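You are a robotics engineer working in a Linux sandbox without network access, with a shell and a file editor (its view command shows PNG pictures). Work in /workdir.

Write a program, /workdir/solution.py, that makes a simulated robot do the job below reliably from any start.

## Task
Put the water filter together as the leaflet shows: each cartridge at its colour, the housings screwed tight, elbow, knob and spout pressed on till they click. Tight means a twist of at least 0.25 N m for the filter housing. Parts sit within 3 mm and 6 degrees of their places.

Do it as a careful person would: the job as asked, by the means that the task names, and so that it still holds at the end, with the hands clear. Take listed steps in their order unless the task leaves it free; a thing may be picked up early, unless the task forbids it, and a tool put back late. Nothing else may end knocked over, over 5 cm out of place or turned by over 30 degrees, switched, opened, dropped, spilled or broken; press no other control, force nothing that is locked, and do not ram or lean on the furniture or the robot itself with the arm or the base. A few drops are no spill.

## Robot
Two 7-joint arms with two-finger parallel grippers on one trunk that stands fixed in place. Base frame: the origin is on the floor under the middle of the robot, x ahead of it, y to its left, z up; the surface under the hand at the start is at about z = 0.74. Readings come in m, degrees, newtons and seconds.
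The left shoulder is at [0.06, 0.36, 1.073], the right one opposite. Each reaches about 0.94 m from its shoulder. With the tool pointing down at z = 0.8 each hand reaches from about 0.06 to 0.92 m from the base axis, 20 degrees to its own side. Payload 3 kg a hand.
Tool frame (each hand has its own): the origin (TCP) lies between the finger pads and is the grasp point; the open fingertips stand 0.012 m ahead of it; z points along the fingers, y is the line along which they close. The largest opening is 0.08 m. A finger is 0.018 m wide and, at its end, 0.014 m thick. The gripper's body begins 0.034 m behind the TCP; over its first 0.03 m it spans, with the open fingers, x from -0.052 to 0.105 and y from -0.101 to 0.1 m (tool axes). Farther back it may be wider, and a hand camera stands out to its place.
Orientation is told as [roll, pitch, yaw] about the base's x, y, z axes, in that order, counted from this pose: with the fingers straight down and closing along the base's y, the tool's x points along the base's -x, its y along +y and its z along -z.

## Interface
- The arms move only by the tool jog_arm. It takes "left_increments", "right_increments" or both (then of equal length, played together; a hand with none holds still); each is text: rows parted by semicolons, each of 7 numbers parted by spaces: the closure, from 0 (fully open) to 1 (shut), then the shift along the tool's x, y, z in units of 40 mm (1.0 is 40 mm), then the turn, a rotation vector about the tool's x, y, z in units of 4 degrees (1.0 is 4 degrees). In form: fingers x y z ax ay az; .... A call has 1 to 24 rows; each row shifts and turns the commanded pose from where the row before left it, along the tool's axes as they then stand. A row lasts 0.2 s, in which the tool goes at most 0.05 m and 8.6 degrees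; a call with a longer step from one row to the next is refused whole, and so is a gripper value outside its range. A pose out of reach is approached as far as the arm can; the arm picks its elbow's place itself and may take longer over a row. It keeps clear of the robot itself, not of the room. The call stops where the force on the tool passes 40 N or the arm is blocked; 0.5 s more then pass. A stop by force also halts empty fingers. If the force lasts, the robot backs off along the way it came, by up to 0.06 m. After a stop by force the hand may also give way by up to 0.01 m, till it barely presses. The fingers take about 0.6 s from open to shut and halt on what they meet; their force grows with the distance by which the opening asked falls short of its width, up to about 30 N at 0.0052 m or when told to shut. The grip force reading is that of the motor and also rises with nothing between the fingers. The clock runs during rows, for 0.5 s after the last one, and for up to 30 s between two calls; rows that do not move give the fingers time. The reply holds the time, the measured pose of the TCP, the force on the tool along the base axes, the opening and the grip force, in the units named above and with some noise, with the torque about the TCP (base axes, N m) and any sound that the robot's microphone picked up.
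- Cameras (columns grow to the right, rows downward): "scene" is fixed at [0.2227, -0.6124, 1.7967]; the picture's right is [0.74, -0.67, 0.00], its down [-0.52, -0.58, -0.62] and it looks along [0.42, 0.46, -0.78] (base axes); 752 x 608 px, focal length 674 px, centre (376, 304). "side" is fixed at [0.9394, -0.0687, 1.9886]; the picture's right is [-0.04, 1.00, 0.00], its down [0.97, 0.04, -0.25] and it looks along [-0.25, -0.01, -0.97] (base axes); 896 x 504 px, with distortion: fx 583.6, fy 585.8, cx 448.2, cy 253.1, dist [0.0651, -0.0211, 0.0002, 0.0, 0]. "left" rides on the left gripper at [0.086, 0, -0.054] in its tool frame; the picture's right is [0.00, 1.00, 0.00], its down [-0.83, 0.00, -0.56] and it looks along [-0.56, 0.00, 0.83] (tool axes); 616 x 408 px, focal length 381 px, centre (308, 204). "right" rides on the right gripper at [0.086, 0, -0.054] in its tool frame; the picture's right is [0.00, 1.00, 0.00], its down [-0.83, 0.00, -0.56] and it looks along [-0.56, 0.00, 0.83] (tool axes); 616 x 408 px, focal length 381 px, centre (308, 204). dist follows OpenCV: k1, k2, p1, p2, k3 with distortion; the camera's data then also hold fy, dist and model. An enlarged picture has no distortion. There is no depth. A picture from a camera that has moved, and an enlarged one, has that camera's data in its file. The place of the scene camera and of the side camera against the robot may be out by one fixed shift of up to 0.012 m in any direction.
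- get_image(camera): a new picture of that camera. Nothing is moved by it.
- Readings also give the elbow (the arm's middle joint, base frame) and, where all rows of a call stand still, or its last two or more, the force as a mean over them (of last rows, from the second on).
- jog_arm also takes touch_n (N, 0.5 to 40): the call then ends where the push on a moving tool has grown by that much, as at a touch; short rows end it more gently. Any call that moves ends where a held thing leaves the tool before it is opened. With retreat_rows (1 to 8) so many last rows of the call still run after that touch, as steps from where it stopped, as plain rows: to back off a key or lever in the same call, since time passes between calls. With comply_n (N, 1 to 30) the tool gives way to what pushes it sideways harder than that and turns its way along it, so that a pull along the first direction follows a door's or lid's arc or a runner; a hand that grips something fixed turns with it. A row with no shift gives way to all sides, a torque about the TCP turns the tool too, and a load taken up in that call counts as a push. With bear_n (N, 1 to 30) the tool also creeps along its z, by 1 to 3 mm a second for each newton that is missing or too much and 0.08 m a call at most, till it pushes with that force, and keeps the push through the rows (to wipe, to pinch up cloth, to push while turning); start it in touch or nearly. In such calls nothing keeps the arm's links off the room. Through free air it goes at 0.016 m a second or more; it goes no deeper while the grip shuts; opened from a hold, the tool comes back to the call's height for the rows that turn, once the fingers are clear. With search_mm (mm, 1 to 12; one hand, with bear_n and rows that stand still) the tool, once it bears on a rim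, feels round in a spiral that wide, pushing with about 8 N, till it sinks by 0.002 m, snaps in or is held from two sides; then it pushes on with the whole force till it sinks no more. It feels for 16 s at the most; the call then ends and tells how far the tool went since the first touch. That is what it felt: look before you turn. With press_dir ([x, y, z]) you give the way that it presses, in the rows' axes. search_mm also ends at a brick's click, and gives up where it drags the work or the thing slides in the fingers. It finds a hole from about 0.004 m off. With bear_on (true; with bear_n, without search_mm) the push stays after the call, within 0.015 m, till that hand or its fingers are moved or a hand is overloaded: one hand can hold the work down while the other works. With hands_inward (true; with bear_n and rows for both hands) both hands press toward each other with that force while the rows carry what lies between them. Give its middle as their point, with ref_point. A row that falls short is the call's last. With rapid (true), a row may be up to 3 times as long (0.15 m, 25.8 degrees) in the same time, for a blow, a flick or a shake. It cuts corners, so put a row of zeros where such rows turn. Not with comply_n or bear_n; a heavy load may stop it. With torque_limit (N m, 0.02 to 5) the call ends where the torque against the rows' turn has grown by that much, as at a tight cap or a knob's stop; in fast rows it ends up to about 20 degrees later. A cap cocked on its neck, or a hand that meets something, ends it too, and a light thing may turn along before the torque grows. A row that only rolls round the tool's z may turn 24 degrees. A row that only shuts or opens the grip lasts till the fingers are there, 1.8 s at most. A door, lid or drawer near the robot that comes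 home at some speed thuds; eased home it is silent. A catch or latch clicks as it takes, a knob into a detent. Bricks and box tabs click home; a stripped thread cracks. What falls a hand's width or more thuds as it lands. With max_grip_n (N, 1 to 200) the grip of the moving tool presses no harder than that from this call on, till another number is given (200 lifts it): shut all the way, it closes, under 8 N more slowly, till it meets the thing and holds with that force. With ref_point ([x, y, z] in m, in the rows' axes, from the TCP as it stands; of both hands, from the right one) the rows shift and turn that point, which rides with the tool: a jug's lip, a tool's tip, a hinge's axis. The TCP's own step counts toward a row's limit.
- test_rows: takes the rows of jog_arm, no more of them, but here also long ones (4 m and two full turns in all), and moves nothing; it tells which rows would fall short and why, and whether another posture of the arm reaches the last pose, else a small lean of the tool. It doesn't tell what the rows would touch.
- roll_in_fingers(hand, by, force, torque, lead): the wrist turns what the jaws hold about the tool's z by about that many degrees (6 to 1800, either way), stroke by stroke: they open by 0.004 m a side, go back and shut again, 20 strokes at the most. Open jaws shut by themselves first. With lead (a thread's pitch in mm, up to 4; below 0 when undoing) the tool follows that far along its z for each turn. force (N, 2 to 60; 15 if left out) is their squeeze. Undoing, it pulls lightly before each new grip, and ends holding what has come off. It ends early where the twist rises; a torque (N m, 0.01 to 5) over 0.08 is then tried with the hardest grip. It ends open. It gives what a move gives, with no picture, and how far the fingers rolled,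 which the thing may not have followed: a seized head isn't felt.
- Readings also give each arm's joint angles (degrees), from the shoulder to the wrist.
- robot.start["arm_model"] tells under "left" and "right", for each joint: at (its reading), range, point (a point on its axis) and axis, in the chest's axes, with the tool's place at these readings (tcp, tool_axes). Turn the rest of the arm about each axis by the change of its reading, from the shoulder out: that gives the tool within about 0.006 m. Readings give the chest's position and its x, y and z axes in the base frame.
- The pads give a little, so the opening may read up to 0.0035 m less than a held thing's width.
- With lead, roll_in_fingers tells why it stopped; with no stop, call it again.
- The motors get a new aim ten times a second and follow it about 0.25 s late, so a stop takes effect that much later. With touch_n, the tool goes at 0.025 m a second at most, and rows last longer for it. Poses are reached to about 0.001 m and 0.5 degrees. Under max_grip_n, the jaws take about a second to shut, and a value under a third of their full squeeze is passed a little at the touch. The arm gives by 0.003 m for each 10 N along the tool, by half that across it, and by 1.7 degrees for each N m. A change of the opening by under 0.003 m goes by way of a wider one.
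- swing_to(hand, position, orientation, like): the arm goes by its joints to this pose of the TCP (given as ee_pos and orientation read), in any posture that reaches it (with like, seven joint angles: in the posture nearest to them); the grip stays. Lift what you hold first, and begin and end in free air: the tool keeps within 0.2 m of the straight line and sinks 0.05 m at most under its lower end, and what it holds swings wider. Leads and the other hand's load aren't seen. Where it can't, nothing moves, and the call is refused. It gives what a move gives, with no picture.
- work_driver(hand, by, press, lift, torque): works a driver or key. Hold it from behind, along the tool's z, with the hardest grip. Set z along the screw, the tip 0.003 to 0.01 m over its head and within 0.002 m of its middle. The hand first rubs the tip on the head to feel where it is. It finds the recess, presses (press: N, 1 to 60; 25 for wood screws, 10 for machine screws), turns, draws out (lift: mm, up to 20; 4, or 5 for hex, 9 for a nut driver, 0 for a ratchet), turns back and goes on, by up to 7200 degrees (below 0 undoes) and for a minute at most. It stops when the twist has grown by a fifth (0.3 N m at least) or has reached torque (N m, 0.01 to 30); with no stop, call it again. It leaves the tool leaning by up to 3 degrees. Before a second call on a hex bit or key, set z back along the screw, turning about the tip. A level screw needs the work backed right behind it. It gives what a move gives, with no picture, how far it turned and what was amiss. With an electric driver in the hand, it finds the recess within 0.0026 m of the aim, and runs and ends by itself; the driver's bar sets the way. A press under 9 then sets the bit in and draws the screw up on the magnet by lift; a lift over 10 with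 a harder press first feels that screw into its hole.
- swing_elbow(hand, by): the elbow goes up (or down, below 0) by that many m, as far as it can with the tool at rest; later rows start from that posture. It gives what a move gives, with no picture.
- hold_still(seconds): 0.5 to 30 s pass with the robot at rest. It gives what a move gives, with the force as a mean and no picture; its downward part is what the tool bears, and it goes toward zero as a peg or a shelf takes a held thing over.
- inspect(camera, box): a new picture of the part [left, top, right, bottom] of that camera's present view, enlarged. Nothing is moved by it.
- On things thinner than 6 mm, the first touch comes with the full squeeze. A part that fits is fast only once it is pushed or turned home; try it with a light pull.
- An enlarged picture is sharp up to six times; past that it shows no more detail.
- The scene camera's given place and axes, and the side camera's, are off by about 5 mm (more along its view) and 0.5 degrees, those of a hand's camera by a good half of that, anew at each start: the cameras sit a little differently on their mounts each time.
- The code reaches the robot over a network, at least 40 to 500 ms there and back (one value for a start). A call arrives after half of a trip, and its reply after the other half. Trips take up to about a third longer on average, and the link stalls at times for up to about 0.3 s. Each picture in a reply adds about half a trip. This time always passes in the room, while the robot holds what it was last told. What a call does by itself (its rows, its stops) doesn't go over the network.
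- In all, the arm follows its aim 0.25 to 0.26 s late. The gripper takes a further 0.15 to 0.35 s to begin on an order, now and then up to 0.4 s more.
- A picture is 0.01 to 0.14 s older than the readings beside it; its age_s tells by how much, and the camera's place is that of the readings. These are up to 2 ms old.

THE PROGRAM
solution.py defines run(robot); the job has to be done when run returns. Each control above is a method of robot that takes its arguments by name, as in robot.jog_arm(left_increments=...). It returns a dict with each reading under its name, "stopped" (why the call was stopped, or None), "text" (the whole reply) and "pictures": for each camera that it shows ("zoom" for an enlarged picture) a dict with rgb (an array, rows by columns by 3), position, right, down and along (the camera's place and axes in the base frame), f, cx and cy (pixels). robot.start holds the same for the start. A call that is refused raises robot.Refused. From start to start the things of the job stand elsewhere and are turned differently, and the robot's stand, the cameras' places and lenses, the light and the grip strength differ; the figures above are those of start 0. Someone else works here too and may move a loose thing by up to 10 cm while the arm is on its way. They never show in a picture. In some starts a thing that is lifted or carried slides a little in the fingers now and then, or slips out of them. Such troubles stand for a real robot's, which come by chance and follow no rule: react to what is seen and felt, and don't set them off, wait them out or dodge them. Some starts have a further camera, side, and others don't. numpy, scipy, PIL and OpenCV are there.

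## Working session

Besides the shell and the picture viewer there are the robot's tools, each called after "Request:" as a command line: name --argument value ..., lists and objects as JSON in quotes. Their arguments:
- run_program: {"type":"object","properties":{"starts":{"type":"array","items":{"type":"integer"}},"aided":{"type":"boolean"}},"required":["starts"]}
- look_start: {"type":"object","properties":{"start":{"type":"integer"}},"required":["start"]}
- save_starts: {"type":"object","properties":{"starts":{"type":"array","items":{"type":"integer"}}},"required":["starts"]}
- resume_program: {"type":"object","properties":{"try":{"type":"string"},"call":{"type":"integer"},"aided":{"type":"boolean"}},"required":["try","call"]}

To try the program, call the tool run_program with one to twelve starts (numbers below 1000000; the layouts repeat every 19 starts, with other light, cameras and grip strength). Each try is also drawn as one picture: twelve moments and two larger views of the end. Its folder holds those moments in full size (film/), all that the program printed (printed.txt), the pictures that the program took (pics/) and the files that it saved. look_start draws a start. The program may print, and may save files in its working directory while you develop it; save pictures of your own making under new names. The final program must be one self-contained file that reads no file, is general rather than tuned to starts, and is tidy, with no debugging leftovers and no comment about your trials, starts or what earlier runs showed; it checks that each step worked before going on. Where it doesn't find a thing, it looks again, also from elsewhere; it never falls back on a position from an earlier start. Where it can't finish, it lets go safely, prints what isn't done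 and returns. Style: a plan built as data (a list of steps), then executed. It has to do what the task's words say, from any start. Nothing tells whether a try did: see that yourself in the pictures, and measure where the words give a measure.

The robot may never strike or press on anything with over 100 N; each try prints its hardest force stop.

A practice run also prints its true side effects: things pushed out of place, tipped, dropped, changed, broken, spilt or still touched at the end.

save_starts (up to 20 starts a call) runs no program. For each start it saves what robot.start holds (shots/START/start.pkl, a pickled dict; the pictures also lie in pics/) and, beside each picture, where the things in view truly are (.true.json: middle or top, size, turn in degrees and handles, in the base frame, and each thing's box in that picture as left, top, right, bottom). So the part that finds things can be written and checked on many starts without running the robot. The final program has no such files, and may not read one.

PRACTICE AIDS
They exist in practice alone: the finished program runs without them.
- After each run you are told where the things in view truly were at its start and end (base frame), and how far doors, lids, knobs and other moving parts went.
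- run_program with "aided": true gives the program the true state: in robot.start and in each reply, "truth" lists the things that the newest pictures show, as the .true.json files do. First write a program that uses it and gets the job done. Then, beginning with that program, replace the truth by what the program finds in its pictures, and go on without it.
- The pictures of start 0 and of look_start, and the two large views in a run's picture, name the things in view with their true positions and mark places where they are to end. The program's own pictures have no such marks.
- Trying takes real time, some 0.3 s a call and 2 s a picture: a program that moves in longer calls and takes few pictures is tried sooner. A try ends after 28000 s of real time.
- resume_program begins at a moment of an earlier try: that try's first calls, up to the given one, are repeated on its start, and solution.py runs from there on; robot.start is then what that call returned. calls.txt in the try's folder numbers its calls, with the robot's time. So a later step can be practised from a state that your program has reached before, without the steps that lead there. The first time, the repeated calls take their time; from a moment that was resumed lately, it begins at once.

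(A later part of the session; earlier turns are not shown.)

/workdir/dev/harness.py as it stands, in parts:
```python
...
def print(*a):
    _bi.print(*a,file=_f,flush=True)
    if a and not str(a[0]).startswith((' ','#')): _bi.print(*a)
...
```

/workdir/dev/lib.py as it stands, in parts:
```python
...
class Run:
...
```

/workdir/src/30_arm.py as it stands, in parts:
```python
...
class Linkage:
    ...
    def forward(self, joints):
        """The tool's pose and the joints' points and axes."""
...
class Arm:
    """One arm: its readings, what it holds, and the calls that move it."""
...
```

Request:
run_program --starts '[51,52,53,57,58,59,60,61,62,63,65,67]' --aided true

```text
start 51: the program ran to its end; ended at 1552 s after 868 calls; force stops 0; side effects: none; picture: runs/026_start51/film.png
truly, at the start (base frame, m): sealing ring middle [0.548, 0.385, 0.76], turned 82.0 degrees; sediment cartridge middle [0.871, 0.398, 0.787], turned 20.0 degrees; sealing ring middle [0.643, 0.372, 0.76], turned 82.0 degrees; carbon cartridge middle [0.62, 0.549, 0.795], turned -85.0 degrees; sealing ring middle [0.737, 0.36, 0.76], turned 82.0 degrees; mineral cartridge middle [0.693, 0.467, 0.795], turned 49.0 degrees; thimble strainer middle [0.762, 0.171, 0.754], turned 94.0 degrees; filter housing middle [0.442, -0.293, 0.768], turned -80.0 degrees; filter housing middle [0.681, -0.232, 0.802], turned -32.0 degrees; filter housing middle [0.745, -0.416, 0.767], turned -162.0 degrees; inlet elbow middle [0.594, -0.214, 0.77], turned 32.0 degrees; tap knob middle [0.654, -0.162, 0.76], turned -48.0 degrees; swivel spout middle [0.729, -0.137, 0.758], turned 30.0 degrees; housing board middle [0.654, -0.219, 0.754], turned -83.0 degrees; water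 filter base middle [0.667, 0.128, 0.768], turned -90.0 degrees; cartridge board middle [0.65, 0.427, 0.75], turned -98.0 degrees
truly, at the end (base frame, m): sealing ring middle [0.694, 0.044, 0.776], turned 51.0 degrees; sediment cartridge middle [0.695, 0.214, 0.821], turned -170.0 degrees; sealing ring middle [0.695, 0.128, 0.776], turned 49.0 degrees; carbon cartridge middle [0.695, 0.128, 0.821], turned -125.0 degrees; sealing ring middle [0.695, 0.213, 0.776], turned 11.0 degrees; mineral cartridge middle [0.695, 0.044, 0.821], turned 44.0 degrees; thimble strainer middle [0.627, 0.229, 0.788], turned -127.0 degrees; filter housing middle [0.695, 0.129, 0.833], turned 5.0 degrees; filter housing middle [0.695, 0.214, 0.833], turned 169.0 degrees; filter housing middle [0.694, 0.044, 0.833], turned 96.0 degrees; inlet elbow middle [0.627, 0.237, 0.796], turned -91.0 degrees; tap knob middle [0.627, 0.129, 0.79], turned 31.0 degrees; swivel spout middle [0.626, 0.005, 0.847], turned -90.0 degrees; lemon curd jar middle [0.442, -0.622, 0.775], turned -90.0 degrees
blue cartrid..t its colour: the blue cartridge slipped out
housing scre..ck cartridge: the housing slipped out
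housing scre..ck cartridge: the housing is not where it was
housing scre..ck cartridge: the housing slipped out
elbow clicke..to the inlet: the elbow sits awkwardly in the fingers
The water filter is put together.

start 52: the program ran to its end; ended at 1343 s after 750 calls; force stops 0; side effects: none; picture: runs/026_start52/film.png
truly, at the start (base frame, m): sealing ring middle [0.57, 0.221, 0.76], turned 92.0 degrees; sediment cartridge middle [0.796, 0.313, 0.795], turned 172.0 degrees; sealing ring middle [0.665, 0.224, 0.76], turned 92.0 degrees; carbon cartridge middle [0.44, 0.258, 0.758], turned -89.0 degrees; sealing ring middle [0.76, 0.227, 0.76], turned 92.0 degrees; mineral cartridge middle [0.604, 0.378, 0.795], turned 118.0 degrees; thimble strainer middle [0.596, -0.324, 0.762], turned 77.0 degrees; filter housing middle [0.529, -0.383, 0.802], turned -79.0 degrees; filter housing middle [0.627, -0.397, 0.802], turned -32.0 degrees; filter housing middle [0.855, -0.479, 0.767], turned 68.0 degrees; inlet elbow middle [0.641, -0.196, 0.753], turned 166.0 degrees; tap knob middle [0.667, -0.286, 0.76], turned -66.0 degrees; swivel spout middle [0.732, -0.346, 0.757], turned 100.0 degrees; housing board middle [0.627, -0.362, 0.754], turned -83.0 degrees; water filter base middle [0.667, -0.022, 0.768], turned -90.0 degrees; cartridge board middle [0.663, 0.279, 0.75], turned -88.0 degrees
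truly, at the end (base frame, m): sealing ring middle [0.693, -0.108, 0.776], turned 41.0 degrees; sediment cartridge middle [0.693, 0.061, 0.821], turned 152.0 degrees; sealing ring middle [0.694, 0.062, 0.776], turned 81.0 degrees; carbon cartridge middle [0.693, -0.023, 0.821], turned -35.0 degrees; sealing ring middle [0.693, -0.023, 0.776], turned 71.0 degrees; mineral cartridge middle [0.693, -0.107, 0.821], turned 177.0 degrees; thimble strainer middle [0.626, 0.078, 0.788], turned -111.0 degrees; filter housing middle [0.694, 0.062, 0.833], turned -57.0 degrees; filter housing middle [0.693, -0.023, 0.833], turned -4.0 degrees; filter housing middle [0.693, -0.108, 0.833], turned -164.0 degrees; inlet elbow middle [0.626, 0.086, 0.796], turned -90.0 degrees; tap knob middle [0.625, -0.022, 0.79], turned 112.0 degrees; swivel spout middle [0.625, -0.146, 0.847], turned -90.0 degrees
housing scre..te cartridge: things have been moved
The water filter is put together.

start 53: the program ran to its end; ended at 1929 s after 1015 calls; force stops 0; side effects: none; picture: runs/026_start53/film.png
truly, at the start (base frame, m): sealing ring middle [0.572, 0.278, 0.76], turned 90.0 degrees; sediment cartridge middle [0.694, 0.373, 0.795], turned 175.0 degrees; sealing ring middle [0.667, 0.278, 0.76], turned 90.0 degrees; carbon cartridge middle [0.451, 0.318, 0.757], turned -84.0 degrees; sealing ring middle [0.762, 0.278, 0.76], turned 90.0 degrees; mineral cartridge middle [0.601, 0.448, 0.795], turned 111.0 degrees; thimble strainer middle [0.426, -0.295, 0.754], turned -13.0 degrees; filter housing middle [0.59, -0.469, 0.767], turned 178.0 degrees; filter housing middle [0.617, -0.288, 0.802], turned 170.0 degrees; filter housing middle [0.781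, -0.25, 0.802], turned 155.0 degrees; inlet elbow middle [0.606, -0.207, 0.77], turned 54.0 degrees; tap knob middle [0.725, -0.177, 0.76], turned -50.0 degrees; swivel spout middle [0.87, -0.211, 0.751], turned -50.0 degrees; housing board middle [0.667, -0.277, 0.754], turned -90.0 degrees; cartridge board middle [0.667, 0.333, 0.75], turned -90.0 degrees; water filter base middle [0.667, 0.028, 0.768], turned -90.0 degrees
truly, at the end (base frame, m): sealing ring middle [0.694, -0.058, 0.776], turned 171.0 degrees; sediment cartridge middle [0.694, 0.111, 0.821], turned -115.0 degrees; sealing ring middle [0.694, 0.112, 0.776], turned 170.0 degrees; carbon cartridge middle [0.695, 0.028, 0.821], turned 105.0 degrees; sealing ring middle [0.693, 0.027, 0.776], turned -31.0 degrees; mineral cartridge middle [0.693, -0.058, 0.821], turned 161.0 degrees; thimble strainer middle [0.612, 0.084, 0.781], turned -95.0 degrees; filter housing middle [0.694, -0.058, 0.833], turned 140.0 degrees; filter housing middle [0.694, 0.112, 0.833], turned -78.0 degrees; filter housing middle [0.694, 0.027, 0.833], turned 170.0 degrees; inlet elbow middle [0.606, -0.207, 0.77], turned 54.0 degrees; tap knob middle [0.725, -0.177, 0.76], turned -50.0 degrees; swivel spout middle [0.87, -0.211, 0.751], turned -50.0 degrees
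sealing ring..e black neck: things have been moved
sealing ring..he blue neck: the ring slipped out
housing scre..te cartridge: things have been moved
strainer in ..in the inlet: the strainer slipped out
strainer in ..in the inlet: no strainer is to be seen
strainer in ..in the inlet: no strainer is to be seen
strainer in ..in the inlet: no strainer is to be seen
strainer in ..in the inlet: no strainer is to be seen
strainer in ..in the inlet: no strainer is to be seen
strainer in ..in the inlet: no strainer is to be seen
CRASH RuntimeError: harness limit

start 57: the program ran to its end; ended at 1389 s after 778 calls; force stops 0; side effects: none; picture: runs/026_start57/film.png
truly, at the start (base frame, m): sealing ring middle [0.639, 0.212, 0.76], turned 89.0 degrees; sediment cartridge middle [0.831, 0.276, 0.795], turned -16.0 degrees; sealing ring middle [0.734, 0.21, 0.76], turned 89.0 degrees; carbon cartridge middle [0.798, 0.459, 0.787], turned -128.0 degrees; sealing ring middle [0.829, 0.208, 0.76], turned 89.0 degrees; mineral cartridge middle [0.781, 0.348, 0.795], turned -107.0 degrees; thimble strainer middle [0.619, -0.033, 0.754], turned 169.0 degrees; filter housing middle [0.565, -0.472, 0.767], turned 121.0 degrees; filter housing middle [0.759, -0.362, 0.802], turned 155.0 degrees; filter housing middle [0.895, -0.412, 0.802], turned -31.0 degrees; inlet elbow middle [0.654, -0.296, 0.77], turned -51.0 degrees; tap knob middle [0.819, -0.231, 0.76], turned -153.0 degrees; swivel spout middle [0.927, -0.315, 0.753], turned 164.0 degrees; housing board middle [0.767, -0.327, 0.754], turned -90.0 degrees; cartridge board middle [0.735, 0.265, 0.75], turned -91.0 degrees; water filter base middle [0.767, -0.022, 0.768], turned -90.0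 degrees
truly, at the end (base frame, m): sealing ring middle [0.795, -0.106, 0.776], turned 58.0 degrees; sediment cartridge middle [0.794, 0.063, 0.821], turned -77.0 degrees; sealing ring middle [0.795, -0.022, 0.776], turned 19.0 degrees; carbon cartridge middle [0.796, -0.021, 0.821], turned 12.0 degrees; sealing ring middle [0.795, 0.063, 0.776], turned 49.0 degrees; mineral cartridge middle [0.795, -0.107, 0.821], turned -46.0 degrees; thimble strainer middle [0.727, 0.078, 0.788], turned 69.0 degrees; filter housing middle [0.795, -0.107, 0.833], turned 52.0 degrees; filter housing middle [0.795, 0.063, 0.833], turned 47.0 degrees; filter housing middle [0.795, -0.022, 0.833], turned -20.0 degrees; inlet elbow middle [0.727, 0.086, 0.796], turned -89.0 degrees; tap knob middle [0.727, -0.022, 0.79], turned 117.0 degrees; swivel spout middle [0.728, -0.146, 0.847], turned -89.0 degrees
sealing ring..e black neck: the ring slipped out
housing scre..ue cartridge: the housing slipped out
spout clicke..nto its post: the spout lies otherwise than planned
The water filter is put together.

start 58: the program ran to its end; ended at 1320 s after 748 calls; force stops 0; side effects: none; picture: runs/026_start58/film.png
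truly, at the start (base frame, m): sealing ring middle [0.522, 0.224, 0.76], turned 102.0 degrees; sediment cartridge middle [0.687, 0.15, 0.776], turned -177.0 degrees; sealing ring middle [0.615, 0.244, 0.76], turned 102.0 degrees; carbon cartridge middle [0.505, 0.304, 0.795], turned -32.0 degrees; sealing ring middle [0.708, 0.264, 0.76], turned 102.0 degrees; mineral cartridge middle [0.547, 0.162, 0.795], turned -64.0 degrees; thimble strainer middle [0.614, -0.179, 0.754], turned -121.0 degrees; filter housing middle [0.435, -0.409, 0.767], turned 86.0 degrees; filter housing middle [0.646, -0.5, 0.794], turned -98.0 degrees; filter housing middle [0.774, -0.522, 0.767], turned 10.0 degrees; inlet elbow middle [0.576, -0.369, 0.77], turned 103.0 degrees; tap knob middle [0.656, -0.376, 0.76], turned 147.0 degrees; swivel spout middle [0.779, -0.307, 0.753], turned -132.0 degrees; housing board middle [0.667, -0.327, 0.754], turned -90.0 degrees; water filter base middle [0.667, -0.022, 0.768], turned -90.0 degrees; cartridge board middle [0.603, 0.298, 0.75], turned -78.0 degrees
truly, at the end (base frame, m): sealing ring middle [0.693, -0.107, 0.776], turned 18.0 degrees; sediment cartridge middle [0.694, 0.062, 0.821], turned 55.0 degrees; sealing ring middle [0.694, 0.062, 0.776], turned -46.0 degrees; carbon cartridge middle [0.694, -0.022, 0.821], turned -52.0 degrees; sealing ring middle [0.694, -0.022, 0.776], turned 82.0 degrees; mineral cartridge middle [0.693, -0.106, 0.821], turned 56.0 degrees; thimble strainer middle [0.626, 0.078, 0.788], turned 80.0 degrees; filter housing middle [0.694, -0.107, 0.833], turned 65.0 degrees; filter housing middle [0.694, 0.063, 0.833], turned -56.0 degrees; filter housing middle [0.694, -0.022, 0.833], turned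 -54.0 degrees; inlet elbow middle [0.626, 0.086, 0.796], turned -90.0 degrees; tap knob middle [0.626, -0.022, 0.79], turned 37.0 degrees; swivel spout middle [0.626, -0.146, 0.847], turned -90.0 degrees
spout clicke..nto its post: the spout slipped out
spout clicke..nto its post: the spout is not where it was
spout clicke..nto its post: the spout lies otherwise than planned
The water filter is put together.

start 59: the program ran to its end; ended at 1031 s after 693 calls; force stops 0; side effects: none; picture: runs/026_start59/film.png
truly, at the start (base frame, m): sealing ring middle [0.574, 0.375, 0.76], turned 91.0 degrees; sediment cartridge middle [0.688, 0.541, 0.795], turned 106.0 degrees; sealing ring middle [0.669, 0.377, 0.76], turned 91.0 degrees; carbon cartridge middle [0.468, 0.393, 0.787], turned -70.0 degrees; sealing ring middle [0.764, 0.378, 0.76], turned 91.0 degrees; mineral cartridge middle [0.636, 0.436, 0.795], turned -173.0 degrees; thimble strainer middle [0.784, -0.161, 0.762], turned 140.0 degrees; filter housing middle [0.529, -0.238, 0.802], turned 10.0 degrees; filter housing middle [0.63, -0.368, 0.794], turned -82.0 degrees; filter housing middle [0.788, -0.269, 0.802], turned 33.0 degrees; inlet elbow middle [0.634, -0.104, 0.77], turned -91.0 degrees; tap knob middle [0.671, -0.184, 0.76], turned 39.0 degrees; swivel spout middle [0.825, -0.124, 0.753], turned -123.0 degrees; housing board middle [0.673, -0.167, 0.754], turned -91.0 degrees; cartridge board middle [0.669, 0.432, 0.75], turned -89.0 degrees; water filter base middle [0.667, 0.128, 0.768], turned -90.0 degrees
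truly, at the end (base frame, m): sealing ring middle [0.694, 0.043, 0.776], turned -118.0 degrees; sediment cartridge middle [0.695, 0.213, 0.821], turned 76.0 degrees; sealing ring middle [0.695, 0.213, 0.776], turned 101.0 degrees; carbon cartridge middle [0.694, 0.127, 0.821], turned -91.0 degrees; sealing ring middle [0.694, 0.128, 0.776], turned 91.0 degrees; mineral cartridge middle [0.694, 0.043, 0.821], turned 156.0 degrees; thimble strainer middle [0.628, 0.227, 0.788], turned 30.0 degrees; filter housing middle [0.695, 0.213, 0.833], turned -150.0 degrees; filter housing middle [0.695, 0.043, 0.833], turned 129.0 degrees; filter housing middle [0.695, 0.128, 0.833], turned 54.0 degrees; inlet elbow middle [0.628, 0.236, 0.796], turned -91.0 degrees; tap knob middle [0.627, 0.128, 0.79], turned -112.0 degrees; swivel spout middle [0.627, 0.004, 0.847], turned -90.0 degrees; lemon curd jar middle [0.442, -0.622, 0.775], turned -90.0 degrees
spout clicke..nto its post: the spout lies otherwise than planned
The water filter is put together.

start 60: the program ran to its end; ended at 1415 s after 771 calls; force stops 0; side effects: none; picture: runs/026_start60/film.png
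truly, at the start (base frame, m): sealing ring middle [0.565, 0.252, 0.76], turned 91.0 degrees; sediment cartridge middle [0.892, 0.313, 0.787], turned 3.0 degrees; sealing ring middle [0.66, 0.254, 0.76], turned 91.0 degrees; carbon cartridge middle [0.478, 0.471, 0.787], turned -75.0 degrees; sealing ring middle [0.755, 0.255, 0.76], turned 91.0 degrees; mineral cartridge middle [0.709, 0.503, 0.758], turned 7.0 degrees; thimble strainer middle [0.466, -0.235, 0.754], turned 33.0 degrees; filter housing middle [0.553, -0.306, 0.802], turned 138.0 degrees; filter housing middle [0.656, -0.298, 0.802], turned 152.0 degrees; filter housing middle [0.868, -0.44, 0.767], turned 40.0 degrees; inlet elbow middle [0.638, -0.221, 0.77], turned 43.0 degrees; tap knob middle [0.713, -0.22, 0.76], turned 64.0 degrees; swivel spout middle [0.786, -0.251, 0.754], turned 97.0 degrees; housing board middle [0.666, -0.273, 0.754], turned -86.0 degrees; cartridge board middle [0.659, 0.309, 0.75], turned -89.0 degrees; water filter base middle [0.667, 0.028, 0.768], turned -90.0 degrees
truly, at the end (base frame, m): sealing ring middle [0.696, -0.059, 0.776], turned 159.0 degrees; sediment cartridge middle [0.698, 0.112, 0.821], turned 172.0 degrees; sealing ring middle [0.698, 0.111, 0.776], turned 71.0 degrees; carbon cartridge middle [0.697, 0.027, 0.821], turned -126.0 degrees; sealing ring middle [0.697, 0.026, 0.776], turned 71.0 degrees; mineral cartridge middle [0.696, -0.059, 0.821], turned -113.0 degrees; thimble strainer middle [0.63, 0.127, 0.788], turned -77.0 degrees; filter housing middle [0.697, 0.027, 0.833], turned -22.0 degrees; filter housing middle [0.698, 0.112, 0.833], turned -115.0 degrees; filter housing middle [0.696, -0.058, 0.833], turned -123.0 degrees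; inlet elbow middle [0.63, 0.136, 0.796], turned -91.0 degrees; tap knob middle [0.629, 0.028, 0.79], turned -97.0 degrees; swivel spout middle [0.627, -0.096, 0.847], turned -91.0 degrees
blue cartrid..t its colour: the blue cartridge slipped out
housing scre..te cartridge: the housing slipped out
The water filter is put together.

start 61: the program ran to its end; ended at 554 s after 377 calls; force stops 0; side effects: none; picture: runs/026_start61/film.png
truly, at the start (base frame, m): sealing ring middle [0.559, 0.188, 0.76], turned 84.0 degrees; sediment cartridge middle [0.796, 0.279, 0.795], turned 20.0 degrees; sealing ring middle [0.653, 0.178, 0.76], turned 84.0 degrees; carbon cartridge middle [0.618, 0.269, 0.795], turned 6.0 degrees; sealing ring middle [0.747, 0.167, 0.76], turned 84.0 degrees; mineral cartridge middle [0.725, 0.338, 0.795], turned -161.0 degrees; thimble strainer middle [0.553, -0.403, 0.762], turned -33.0 degrees; filter housing middle [0.481, -0.554, 0.794], turned -1.0 degrees; filter housing middle [0.67, -0.581, 0.767], turned 174.0 degrees; filter housing middle [0.862, -0.539, 0.767], turned -143.0 degrees; inlet elbow middle [0.627, -0.415, 0.77], turned 123.0 degrees; tap knob middle [0.687, -0.39, 0.76], turned 8.0 degrees; swivel spout middle [0.844, -0.426, 0.756], turned -167.0 degrees; lemon curd jar middle [0.442, -0.822, 0.775], turned -90.0 degrees; cartridge board middle [0.659, 0.232, 0.75], turned -96.0 degrees; plum jam jar middle [0.442, -0.927, 0.775], turned -90.0 degrees
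truly, at the end (base frame, m): sealing ring middle [0.695, -0.156, 0.776], turned -155.0 degrees; sediment cartridge middle [0.695, 0.014, 0.821], turned -9.0 degrees; sealing ring middle [0.695, -0.072, 0.776], turned 83.0 degrees; carbon cartridge middle [0.693, 0.149, 0.795], turned 32.0 degrees; sealing ring middle [0.695, 0.014, 0.776], turned 35.0 degrees; mineral cartridge middle [0.725, 0.338, 0.795], turned -161.0 degrees; thimble strainer middle [0.553, -0.403, 0.762], turned -33.0 degrees; filter housing middle [0.481, -0.554, 0.794], turned -1.0 degrees; filter housing middle [0.67, -0.581, 0.767], turned 174.0 degrees; filter housing middle [0.862, -0.539, 0.767], turned -143.0 degrees; inlet elbow middle [0.627, -0.415, 0.77], turned 123.0 degrees; tap knob middle [0.687, -0.39, 0.76], turned 8.0 degrees; swivel spout middle [0.844, -0.426, 0.756], turned -167.0 degrees
black cartri..t its colour: the black cartridge slipped out
black cartri..t its colour: crossing: stopped (left hand): the arm was blocked
black cartri..t its colour: crossing: stopped (left hand): the arm was blocked
black cartri..t its colour: crossing: stopped (left hand): the arm was blocked (forearm on something outside)
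black cartri..t its colour: crossing: stopped (left hand): the arm was blocked
black cartri..t its colour: crossing: stopped (left hand): the arm was blocked
black cartri..t its colour: crossing: stopped (left hand): the arm was blocked
black cartri..t its colour: crossing: stopped (left hand): the arm was blocked (forearm on something outside)
black cartri..t its colour: crossing: stopped (left hand): the arm was blocked (forearm on something outside)
black cartri..t its colour: crossing: stopped (left hand): the arm was blocked
CRASH RuntimeError: harness limit

start 62: the program ran to its end; ended at 1965 s after 805 calls; force stops 0; side effects: none; picture: runs/026_start62/film.png
truly, at the start (base frame, m): sealing ring middle [0.576, 0.391, 0.76], turned 90.0 degrees; sediment cartridge middle [0.741, 0.477, 0.795], turned 19.0 degrees; sealing ring middle [0.671, 0.39, 0.76], turned 90.0 degrees; carbon cartridge middle [0.401, 0.331, 0.787], turned -152.0 degrees; sealing ring middle [0.766, 0.39, 0.76], turned 90.0 degrees; mineral cartridge middle [0.578, 0.472, 0.795], turned -164.0 degrees; thimble strainer middle [0.441, 0.105, 0.754], turned -72.0 degrees; filter housing middle [0.552, -0.285, 0.802], turned -98.0 degrees; filter housing middle [0.635, -0.241, 0.802], turned 91.0 degrees; filter housing middle [0.769, -0.242, 0.802], turned -7.0 degrees; inlet elbow middle [0.603, -0.15, 0.77], turned -139.0 degrees; tap knob middle [0.662, -0.049, 0.757], turned 170.0 degrees; swivel spout middle [0.853, -0.124, 0.751], turned -68.0 degrees; cartridge board middle [0.672, 0.445, 0.75], turned -90.0 degrees; housing board middle [0.633, -0.181, 0.754], turned -89.0 degrees; water filter base middle [0.667, 0.128, 0.768], turned -90.0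 degrees
truly, at the end (base frame, m): sealing ring middle [0.694, 0.043, 0.776], turned 100.0 degrees; sediment cartridge middle [0.695, 0.214, 0.821], turned -11.0 degrees; sealing ring middle [0.695, 0.212, 0.776], turned 69.0 degrees; carbon cartridge middle [0.696, 0.129, 0.821], turned -172.0 degrees; sealing ring middle [0.695, 0.128, 0.776], turned 81.0 degrees; mineral cartridge middle [0.697, 0.257, 0.821], turned -163.0 degrees; thimble strainer middle [0.441, 0.105, 0.754], turned -72.0 degrees; filter housing middle [0.552, -0.285, 0.802], turned -98.0 degrees; filter housing middle [0.635, -0.241, 0.802], turned 91.0 degrees; filter housing middle [0.769, -0.242, 0.802], turned -7.0 degrees; inlet elbow middle [0.603, -0.15, 0.77], turned -139.0 degrees; tap knob middle [0.662, -0.049, 0.757], turned 170.0 degrees; swivel spout middle [0.853, -0.124, 0.751], turned -68.0 degrees
blue cartrid..t its colour: the blue cartridge slipped out
blue cartrid..t its colour: no blue cartridge is to be seen
blue cartrid..t its colour: no blue cartridge is to be seen
blue cartrid..t its colour: no blue cartridge is to be seen
blue cartrid..t its colour: no blue cartridge is to be seen
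blue cartrid..t its colour: no blue cartridge is to be seen
blue cartrid..t its colour: no blue cartridge is to be seen
blue cartrid..t its colour: no blue cartridge is to be seen
blue cartrid..t its colour: no blue cartridge is to be seen
blue cartrid..t its colour: no blue cartridge is to be seen
CRASH RuntimeError: harness limit

start 63: the program ran to its end; ended at 1203 s after 760 calls; force stops 1, the hardest at 40 N; side effects: none; picture: runs/026_start63/film.png
truly, at the start (base frame, m): sealing ring middle [0.616, 0.22, 0.76], turned 92.0 degrees; sediment cartridge middle [0.807, 0.386, 0.795], turned 85.0 degrees; sealing ring middle [0.711, 0.223, 0.76], turned 92.0 degrees; carbon cartridge middle [0.579, 0.376, 0.795], turned -91.0 degrees; sealing ring middle [0.806, 0.226, 0.76], turned 92.0 degrees; mineral cartridge middle [0.68, 0.366, 0.795], turned 167.0 degrees; thimble strainer middle [0.601, -0.46, 0.762], turned 24.0 degrees; filter housing middle [0.647, -0.372, 0.802], turned -99.0 degrees; filter housing middle [0.738, -0.535, 0.767], turned -168.0 degrees; filter housing middle [0.831, -0.428, 0.802], turned -166.0 degrees; inlet elbow middle [0.656, -0.256, 0.77], turned -158.0 degrees; tap knob middle [0.71, -0.237, 0.76], turned -79.0 degrees; swivel spout middle [0.854, -0.275, 0.758], turned -8.0 degrees; housing board middle [0.711, -0.327, 0.754], turned -82.0 degrees
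truly, at the end (base frame, m): sealing ring middle [0.741, -0.108, 0.776], turned -109.0 degrees; sediment cartridge middle [0.743, 0.06, 0.821], turned 105.0 degrees; sealing ring middle [0.743, 0.061, 0.776], turned -148.0 degrees; carbon cartridge middle [0.742, -0.023, 0.821], turned 8.0 degrees; sealing ring middle [0.743, -0.024, 0.776], turned 81.0 degrees; mineral cartridge middle [0.741, -0.109, 0.821], turned -44.0 degrees; thimble strainer middle [0.675, 0.077, 0.788], turned -166.0 degrees; filter housing middle [0.743, 0.061, 0.833], turned 97.0 degrees; filter housing middle [0.742, -0.109, 0.833], turned 105.0 degrees; filter housing middle [0.743, -0.024, 0.833], turned -147.0 degrees; inlet elbow middle [0.676, 0.085, 0.796], turned -91.0 degrees; tap knob middle [0.675, -0.023, 0.79], turned 151.0 degrees; swivel spout middle [0.674, -0.147, 0.847], turned -90.0 degrees
housing scre..te cartridge: the housing slipped out
housing scre..ue cartridge: crossing: stopped (right hand): the force on the tool passed its limit at 40 N (the readings are fro
spout clicke..nto its post: the spout lies otherwise than planned
spout clicke..nto its post: the spout slipped out
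The water filter is put together.

start 65: the program ran to its end; ended at 1198 s after 742 calls; force stops 0; side effects: none; picture: runs/026_start65/film.png
truly, at the start (base frame, m): sealing ring middle [0.573, 0.385, 0.76], turned 90.0 degrees; sediment cartridge middle [0.8, 0.256, 0.757], turned -173.0 degrees; sealing ring middle [0.668, 0.385, 0.76], turned 90.0 degrees; carbon cartridge middle [0.386, 0.319, 0.787], turned -169.0 degrees; sealing ring middle [0.763, 0.386, 0.76], turned 90.0 degrees; mineral cartridge middle [0.638, 0.463, 0.795], turned -179.0 degrees; thimble strainer middle [0.68, -0.17, 0.762], turned -35.0 degrees; filter housing middle [0.442, -0.14, 0.794], turned -4.0 degrees; filter housing middle [0.667, -0.237, 0.802], turned 90.0 degrees; filter housing middle [0.756, -0.28, 0.802], turned 14.0 degrees; inlet elbow middle [0.635, -0.034, 0.755], turned 148.0 degrees; tap knob middle [0.719, -0.047, 0.758], turned -113.0 degrees; swivel spout middle [0.775, -0.126, 0.821], turned -90.0 degrees; water filter base middle [0.667, 0.128, 0.768], turned -90.0 degrees; cartridge board middle [0.667, 0.44, 0.75], turned -90.0 degrees; housing board middle [0.667, -0.177, 0.754], turned -90.0 degrees
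truly, at the end (base frame, m): sealing ring middle [0.695, 0.044, 0.776], turned 41.0 degrees; sediment cartridge middle [0.695, 0.213, 0.821], turned -95.0 degrees; sealing ring middle [0.695, 0.213, 0.776], turned -172.0 degrees; carbon cartridge middle [0.695, 0.127, 0.821], turned -179.0 degrees; sealing ring middle [0.696, 0.128, 0.776], turned 70.0 degrees; mineral cartridge middle [0.695, 0.044, 0.821], turned 141.0 degrees; thimble strainer middle [0.628, 0.229, 0.788], turned -107.0 degrees; filter housing middle [0.695, 0.213, 0.833], turned 178.0 degrees; filter housing middle [0.695, 0.128, 0.833], turned -71.0 degrees; filter housing middle [0.695, 0.043, 0.833], turned 24.0 degrees; inlet elbow middle [0.627, 0.236, 0.796], turned -90.0 degrees; tap knob middle [0.627, 0.128, 0.79], turned 157.0 degrees; swivel spout middle [0.627, 0.004, 0.847], turned -90.0 degrees; lemon curd jar middle [0.442, -0.622, 0.775], turned -90.0 degrees
elbow clicke..to the inlet: the elbow lies otherwise than planned
elbow clicke..to the inlet: the elbow lies otherwise than planned
spout clicke..nto its post: the spout lies otherwise than planned
The water filter is put together.

start 67: the program ran to its end; ended at 1567 s after 854 calls; force stops 0; side effects: none; picture: runs/026_start67/film.png
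truly, at the start (base frame, m): sealing ring middle [0.557, 0.309, 0.76], turned 88.0 degrees; sediment cartridge middle [0.869, 0.455, 0.758], turned -87.0 degrees; sealing ring middle [0.652, 0.306, 0.76], turned 88.0 degrees; carbon cartridge middle [0.541, 0.554, 0.757], turned -5.0 degrees; sealing ring middle [0.747, 0.303, 0.76], turned 88.0 degrees; mineral cartridge middle [0.679, 0.415, 0.795], turned 85.0 degrees; thimble strainer middle [0.476, 0.029, 0.754], turned -117.0 degrees; filter housing middle [0.571, -0.236, 0.802], turned 8.0 degrees; filter housing middle [0.591, -0.4, 0.794], turned 159.0 degrees; filter housing middle [0.841, -0.399, 0.767], turned 34.0 degrees; inlet elbow middle [0.6, -0.155, 0.77], turned 6.0 degrees; tap knob middle [0.713, -0.203, 0.76], turned -115.0 degrees; swivel spout middle [0.816, -0.209, 0.756], turned 170.0 degrees; housing board middle [0.667, -0.227, 0.754], turned -90.0 degrees; cartridge board middle [0.654, 0.361, 0.75], turned -92.0 degrees; water filter base middle [0.667, 0.078, 0.768], turned -90.0 degrees
truly, at the end (base frame, m): sealing ring middle [0.696, -0.006, 0.776], turned 78.0 degrees; sediment cartridge middle [0.695, 0.163, 0.821], turned 133.0 degrees; sealing ring middle [0.696, 0.163, 0.776], turned 88.0 degrees; carbon cartridge middle [0.695, 0.078, 0.821], turned 125.0 degrees; sealing ring middle [0.696, 0.077, 0.776], turned 88.0 degrees; mineral cartridge middle [0.696, -0.006, 0.821], turned -145.0 degrees; thimble strainer middle [0.628, 0.178, 0.788], turned 43.0 degrees; filter housing middle [0.696, 0.163, 0.833], turned -150.0 degrees; filter housing middle [0.696, 0.078, 0.833], turned 151.0 degrees; filter housing middle [0.696, -0.007, 0.833], turned -110.0 degrees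; inlet elbow middle [0.628, 0.186, 0.796], turned -91.0 degrees; tap knob middle [0.628, 0.078, 0.79], turned 124.0 degrees; swivel spout middle [0.628, -0.046, 0.847], turned -90.0 degrees
white cartri..t its colour: the white cartridge slipped out
white cartri..t its colour: the white cartridge slipped out
housing scre..ue cartridge: the housing is not where it was
spout clicke..nto its post: the spout slipped out
spout clicke..nto its post: reaching: stopped in row 1 (left hand): TOUCH
spout clicke..nto its post: the spout lies otherwise than planned
The water filter is put together.
```

```bash
cd /workdir/dev; ./sm 026_start61 4 | head -30; n=$(grep -m1 "blocked" ../runs/026_start61/log.txt | awk '{print $1}'); ./ln 026_start61 $((n-22)) $((n+12)) 230
```

```text
180 STEP 4 black c at its colour at call 180 real 669s cpu 81s
180 LEG black c [618.1 270.2 796.5] tilt 0 -> home left p0 a0 t0 r-120/-120 c0.0 f0 swNone
186 watch black c [618.1 268.9 749. ] err [0.1 -0. 1.5] tilt 0.0/0
194 w 0.0 [heard: thud,stopped (left hand): the held thing left the tool; the commanded po
194 black cartri..t its colour: the black c slipped out
225 w 0.0801 [the left forearm leant on something,up to 38 N,hardest press of base,trunk
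225 black cartri..t its colour: crossing: stopped (left hand): the arm was blocked
244 w 0.0801 [the left forearm leant on something,up to 22 N,hardest press of base,trunk
244 black cartri..t its colour: crossing: stopped (left hand): the arm was blocked
263 w 0.0801 [the left forearm leant on something,up to 25 N,hardest press of base,trunk
263 black cartri..t its colour: crossing: stopped (left hand): the arm was blocked (forearm on something outside)
282 w 0.0801 [the left forearm leant on something,up to 28 N,hardest press of base,trunk
282 black cartri..t its colour: crossing: stopped (left hand): the arm was blocked
301 w 0.0801 [the left forearm leant on something,up to 21 N,hardest press of base,trunk
301 black cartri..t its colour: crossing: stopped (left hand): the arm was blocked
320 w 0.0801 [the left forearm leant on something,up to 19 N,hardest press of base,trunk
320 black cartri..t its colour: crossing: stopped (left hand): the arm was blocked
339 w 0.0801 [the left forearm leant on something,up to 29 N,hardest press of base,trunk
339 black cartri..t its colour: crossing: stopped (left hand): the arm was blocked (forearm on something outside)
358 w 0.0801 [the left forearm leant on something,up to 38 N,hardest press of base,trunk
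358 black cartri..t its colour: crossing: stopped (left hand): the arm was blocked (forearm on something outside)
377 w 0.0801 [the left forearm leant on something,up to 26 N,hardest press of base,trunk
377 black cartri..t its colour: crossing: stopped (left hand): the arm was blocked
377 CRASH RuntimeError: harness limit
377 
377 END real 1036s cpu 107s pics 141
 204 t281 swing r [670.2 -71.2 1040.5] [0.2,18.6,32.9] F [-0.6,0.3,0.8] M [-0.05,0.04,0.04] w 0.08 
# base True [0.1 0.7 0. ] 0.18 sup 0.75 err [0.4 2.7 17.8] tilt 0.0/0 hd 0/-90.0
 206 t298 swing r [350.1 -400. 1123. ] [-0.1,-0.1,-0.1] F [-0.7,0.8,0.3] M [0.0,-0.04,0.02] w 0.08 
 207 t300 swing l [452.2 28.5 1135.9] [-0.1,1.2,0.2] F [-0.6,-0.1,0.0] M [-0.02,0.01,-0.03] w 0.0801 
 209 t303 swing l [643.4 -61.3 966.8] [-0.2,15.7,-22.2] F [0.1,-0.1,0.5] M [0.02,0.02,0.01] w 0.0801 
 211 t304 swing l [675.2 -15.5 1031.5] [-0.3,10.8,-4.2] F [0.2,-0.3,-1.0] M [-0.01,0.03,0.02] w 0.0801 
 213 t306 swing l [723.1 162.8 1035.2] [-0.1,8.6,10.6] F [-0.6,-0.2,-0.2] M [0.0,0.02,0.03] w 0.0801 
 215 t308 swing l [724.6 378.6 1034.5] [-0.4,9.0,-0.2] F [0.1,0.9,1.0] M [0.02,0.0,0.02] w 0.0801 
 217 t310 swing l [492.2 408.7 1032.4] [0.0,10.2,-0.1] F [-0.4,0.5,0.0] M [-0.01,0.01,-0.01] w 0.0801 
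 219 t312 swing l [492.6 178.5 1032.5] [0.2,10.3,-0.1] F [0.2,0.0,-0.1] M [-0.03,-0.04,0.02] w 0.0801 
 221 t314 swing l [403.8 -8.6 1025.7] [0.1,15.6,-15.4] F [0.0,-0.2,-0.1] M [0.01,0.01,-0.02] w 0.0801 
 223 t321 swing l [338.1 2.5 1071.2] [-0.2,11.3,90.2] F [-0.5,-0.1,0.1] M [-0.02,0.01,0.03] w 0.0801 
 225 t324 swing l [354.8 30.8 1079.4] [3.3,10.7,109.1] F [-0.2,-0.5,-0.9] M [-0.02,0.01,-0.03] w 0.0801 [the left forearm leant on something,up to 38 N,hardest press of base,trunk or arm so far: 36 N,stopped (left hand): the arm w
black cartri..t its colour: crossing: stopped (left hand): the arm was blocked
 226 t330 swing l [453.2 28.7 1135.4] [0.0,0.9,-0.2] F [-0.2,0.1,-0.5] M [-0.05,0.0,-0.02] w 0.0801 [hardest press of base,trunk or arm so far: 36 N]
 228 t332 swing l [643.1 -61.3 965.6] [-0.1,15.4,-22.1] F [0.1,0.9,-0.1] M [0.01,0.02,-0.03] w 0.0801 [hardest press of base,trunk or arm so far: 36 N]
 230 t334 swing l [675.5 -15.5 1032.4] [-0.1,11.1,-4.2] F [1.1,-0.6,0.5] M [-0.01,0.01,-0.01] w 0.0801 [hardest press of base,trunk or arm so far: 36 N]
 232 t335 swing l [723.7 164.2 1034.9] [0.1,8.7,10.6] F [0.3,0.8,-0.2] M [-0.03,0.0,0.01] w 0.0801 [hardest press of base,trunk or arm so far: 36 N]
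 234 t337 swing l [724.4 379.6 1034.9] [-0.2,9.1,-0.1] F [0.2,0.6,0.5] M [-0.04,0.02,0.04] w 0.0801 [hardest press of base,trunk or arm so far: 36 N]
 236 t339 swing l [491.8 408.8 1032.2] [0.0,10.4,0.0] F [1.1,0.0,0.2] M [0.01,0.0,-0.01] w 0.0801 [hardest press of base,trunk or arm so far: 36 N]
```

```bash
cd /workdir/dev; n=$(grep -m1 "limit at" ../runs/026_start63/log.txt | awk '{print $1}'); ./sm 026_start63 8 9 | head; ./ln 026_start63 $((n-5)) $((n+4)) 230; ./sm 026_start53 9 | head -8;  ./sm 026_start62 5 | head -8; ls ../runs/026_start61/film
```

```text
411 STEP 8 housing screwed tight over the blue c at call 411 real 1266s cpu 116s
411 LEG housing [736.5 -535.5 766.5] tilt 90 -> [468.3 -102.6 740.1] right p1 a-90 t10 r102/80 c6.6 f270 swNone
417 watch housing [725.6 -483.3 767.7] err [-1. -0.8 0.6] tilt 90.0/90
426 load housing dtool [-0.5 0.4 -0.2] [0. 0.1 -0.4] sup 0.64 err [0.3 0.7 -0.5] tilt 0.6/0
436 watch housing [468.8 -105.3 740.2] err [-0.1 -2.2 -0.1] tilt 0.1/0
436 carried housing None
436 LEG housing [468.9 -105.2 793.9] tilt 0 -> home right p0 a0 t0 r-50/-70 c0.0 f250 swNone
442 watch housing [468.3 -103.6 740.1] err [-0.7 -0.7 -0.1] tilt 0.1/0
451 load housing dtool [0.6 0.2 -0.4] [-0.3 0. -0. ] sup 0.68 err [-0.8 0.4 0.2] tilt 0.4/1
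454 load housing dtool [-0. 0. 0.] [0. 0.1 -0. ] sup 0.72 err [-0.7 1.2 0.3] tilt 0.1/0
 507 t789 r (1,1.00) [742.4 -108.8 878.5] [0.1,0.0,-135.1] F [1.0,-0.1,0.0] M [0.01,0.01,0.63] w 0.0558 
 508 t790 r (1,0.15) [742.4 -108.8 878.5] [0.1,0.0,-136.1] F [0.25,-0.15,0.3] M [0.01,0.0,-0.01] w 0.0679 
 509 t792 r (4,0.15) [742.1 -109.6 922.9] [0.1,0.0,-136.2] F [0.6,-0.1,0.5] M [0.05,-0.01,0.01] w 0.0679 
 510 t794 r (3,0.00) [741.9 -109.1 923. ] [0.1,0.0,-136.1] F [-0.02,0.02,0.2] M [-0.02,-0.01,0.0] w 0.0795 
 512 t795 swing r [720.4 -88.5 900.4] [-0.8,-3.0,-134.2] F [-1.2,1.3,0.8] M [-0.04,-0.06,-0.02] w 0.0794 [stopped (right hand): the force on the tool passed its limit at 40 N (the readings are from after the stop); t]
housing scre..ue cartridge: crossing: stopped (right hand): the force on the tool passed its limit at 40 N (the readings are fro
 513 t797 r (3,0.00) [721.2 -89.4 967.6] [-0.7,-3.0,-134.3] F [-0.5,0.2,0.2] M [0.03,0.02,0.03] w 0.0799 
 514 t798 swing r [742.9 -107.6 967.8] [0.0,-0.1,-119.9] F [0.0,0.7,0.3] M [-0.03,-0.04,-0.01] w 0.0799 
# base True [-2.2 -0.3 0. ] 0.93 sup 0.53 err [-2.9 1.4 16.9] tilt 0.0/0 hd 1/-90.0
 516 t800 swing r [741.9 -106.9 924.8] [0.1,-0.2,-119.0] F [0.0,0.5,0.8] M [-0.04,-0.02,-0.02] w 0.0799 
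613 STEP 9 strainer in the inlet at call 613 real 2047s cpu 308s
613 LEG strainer [426.1 -295.4 753.9] tilt 0 -> home right p0 a30 t30 r120/-0 c0.8 f240 swNone
619 watch strainer [425.9 -294.9 739.9] err [-0.1 0.1 -0.1] tilt 0.0/0
627 w 0.0 [heard: thud,stopped (right hand): the held thing left the tool; the commanded p
627 strainer in ..in the inlet: the strainer slipped out
700 strainer in ..in the inlet: no strainer is to be seen
763 strainer in ..in the inlet: no strainer is to be seen
826 strainer in ..in the inlet: no strainer is to be seen
214 STEP 5 blue c at its colour at call 214 real 787s cpu 85s
214 LEG blue c [577.6 471.7 795.9] tilt 0 -> home left p0 a0 t0 r100/60 c0.0 f320 swNone
220 watch blue c [578.2 471.5 748.4] err [0.2 -0.5 0.9] tilt 0.0/0
229 w 0.0 [heard: thud,stopped (left hand): the held thing left the tool; the commanded po
229 blue cartrid..t its colour: the blue c slipped out
301 blue cartrid..t its colour: no blue c is to be seen
364 blue cartrid..t its colour: no blue c is to be seen
427 blue cartrid..t its colour: no blue c is to be seen
00_0s.png
01_24s.png
02_51s.png
03_101s.png
04_127s.png
05_159s.png
06_188s.png
07_234s.png
08_298s.png
09_370s.png
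10_466s.png
11_554s.png
```

```bash
cd /workdir/dev; export OMP_NUM_THREADS=1; grep -l "leant" ../runs/*/log.txt; python - <<'EOF'
from lib import *
R=Run('026_start61')
a=Arm(types.SimpleNamespace(start=R.start),'left',dict(R.start))
for n in (221,223,225,226):
    name,k,r=R.tape[n-1]; a.readings.update(r); P=a.linkage.forward(a.joints)[1]
    print(n,'like',np.array(k.get('like')),'pos',np.array(k['position'])*1e3,np.array(k['orientation']),'got',np.degrees(a.joints),'elbow',P[3]*1e3,'wrist',P[5]*1e3, r['right_elbow'])
print(R.tape[224][2]['text'][-600:])
R=Run('026_start63')
a=Arm(types.SimpleNamespace(start=R.start),'right',dict(R.start))
for n in (510,512,513,514):
    name,k,r=R.tape[n-1]; a.readings.update(r); P=a.linkage.forward(a.joints)[1]
    print(n,'like',np.array(k.get('like',0)),'pos',np.array(k.get('position',0))*1e3,np.array(k.get('orientation',0)),'got',np.degrees(a.joints),r['time'])
EOF
```

```text
../runs/017_start11/log.txt
../runs/017_start3/log.txt
../runs/017_start6/log.txt
../runs/026_start61/log.txt
221 like [ 44.3   3.1   0.  119.5   8.   71.4  25.6] pos [ 403.6   -9.4 1026.1] [ -0.1  15.7 -15.3] got [ 31.8   3.1  12.8 119.7   7.1  71.2  26.1] elbow [ 133.1  293.1 1384.1] wrist [ 393.7   33.8 1245.9] [-0.1259, -0.3381, 1.3385]
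223 like [ 106.1  -34.4  -52.5  142.   -25.9   53.1 -199. ] pos [ 338.     2.8 1071.4] [-0.1 11.4 89.9] got [ 104.7  -33.4  -51.3  142.2  -24.7   52.6 -199.6] elbow [ 155.4  470.2 1365.1] wrist [ 307.1  124.3 1257.4] [-0.1259, -0.3381, 1.3385]
225 like [ -7.9 -49.7   0.  153.3  -0.   76.4  -7.9] pos [ 349.9  399.9 1122.9] [0. 0. 0.] got [  92.2  -31.9  -43.3  143.3  -18.4   53.  -189.4] elbow [ 120.9  473.7 1372.9] wrist [ 311.2  146.8 1267. ] [-0.1259, -0.3381, 1.3385]
226 like [ 39.9  -7.6   0.  117.5   0.8  71.   39.5] pos [ 452.7   28.6 1135.6] [-0.1  1.2 -0.1] got [ 45.   -7.7  -4.8 117.6  -0.1  70.7  40. ] elbow [  92.5  337.2 1397.1] wrist [ 389.1   85.3 1343.7] [-0.1259, -0.3381, 1.3385]
ht_ee_pos: [0.3501, -0.4002, 1.123]
right_orientation: [-0.1, 0.0, -0.1]
right_wrist_force: [0.1, -0.1, 0.1]
right_moment: [0.02, 0.05, 0.0]
right_grip_width: 0.08
right_grip_force: 0.0
right_joint angles: [-7.5, -49.8, -0.3, 153.4, -0.3, 76.4, -7.6]
right_elbow: [-0.1259, -0.3381, 1.3385]
the left forearm leant on something, up to 38 N
chest position: [0.0003, 0.0001, 1.0731]
chest axes: [[1.0, 0.0, -0.0002], [0.0, 1.0, 0.0], [0.0002, 0.0, 1.0]]
hardest press of base, trunk or arm so far: 36 N
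stops so far: 1
stopped (left hand): the arm was blocked; the commanded pose is now the measured one
510 like 0 pos 0.0 0 got [ -15.    53.7   51.4   78.7  -43.    67.9 -183. ] 793.5
512 like [  24.4   36.1    0.3   88.4   -0.4   55.4 -199. ] pos [700.3 -65.9 923. ] [   0.1    0.  -136.1] got [  -8.5   51.    43.4   80.1  -36.2   66.4 -185.2] 795.1
513 like 0 pos 0.0 0 got [  -9.1   46.6   45.6   77.6  -33.2   72.7 -186.8] 797.1
514 like [ -16.9   53.1   56.9   76.3  -44.3   73.6 -199. ] pos [ 742.7 -108.   968. ] [   0.     0.  -119.9] got [ -15.9   52.3   55.2   76.   -42.9   73.2 -199.7] 798.3
```

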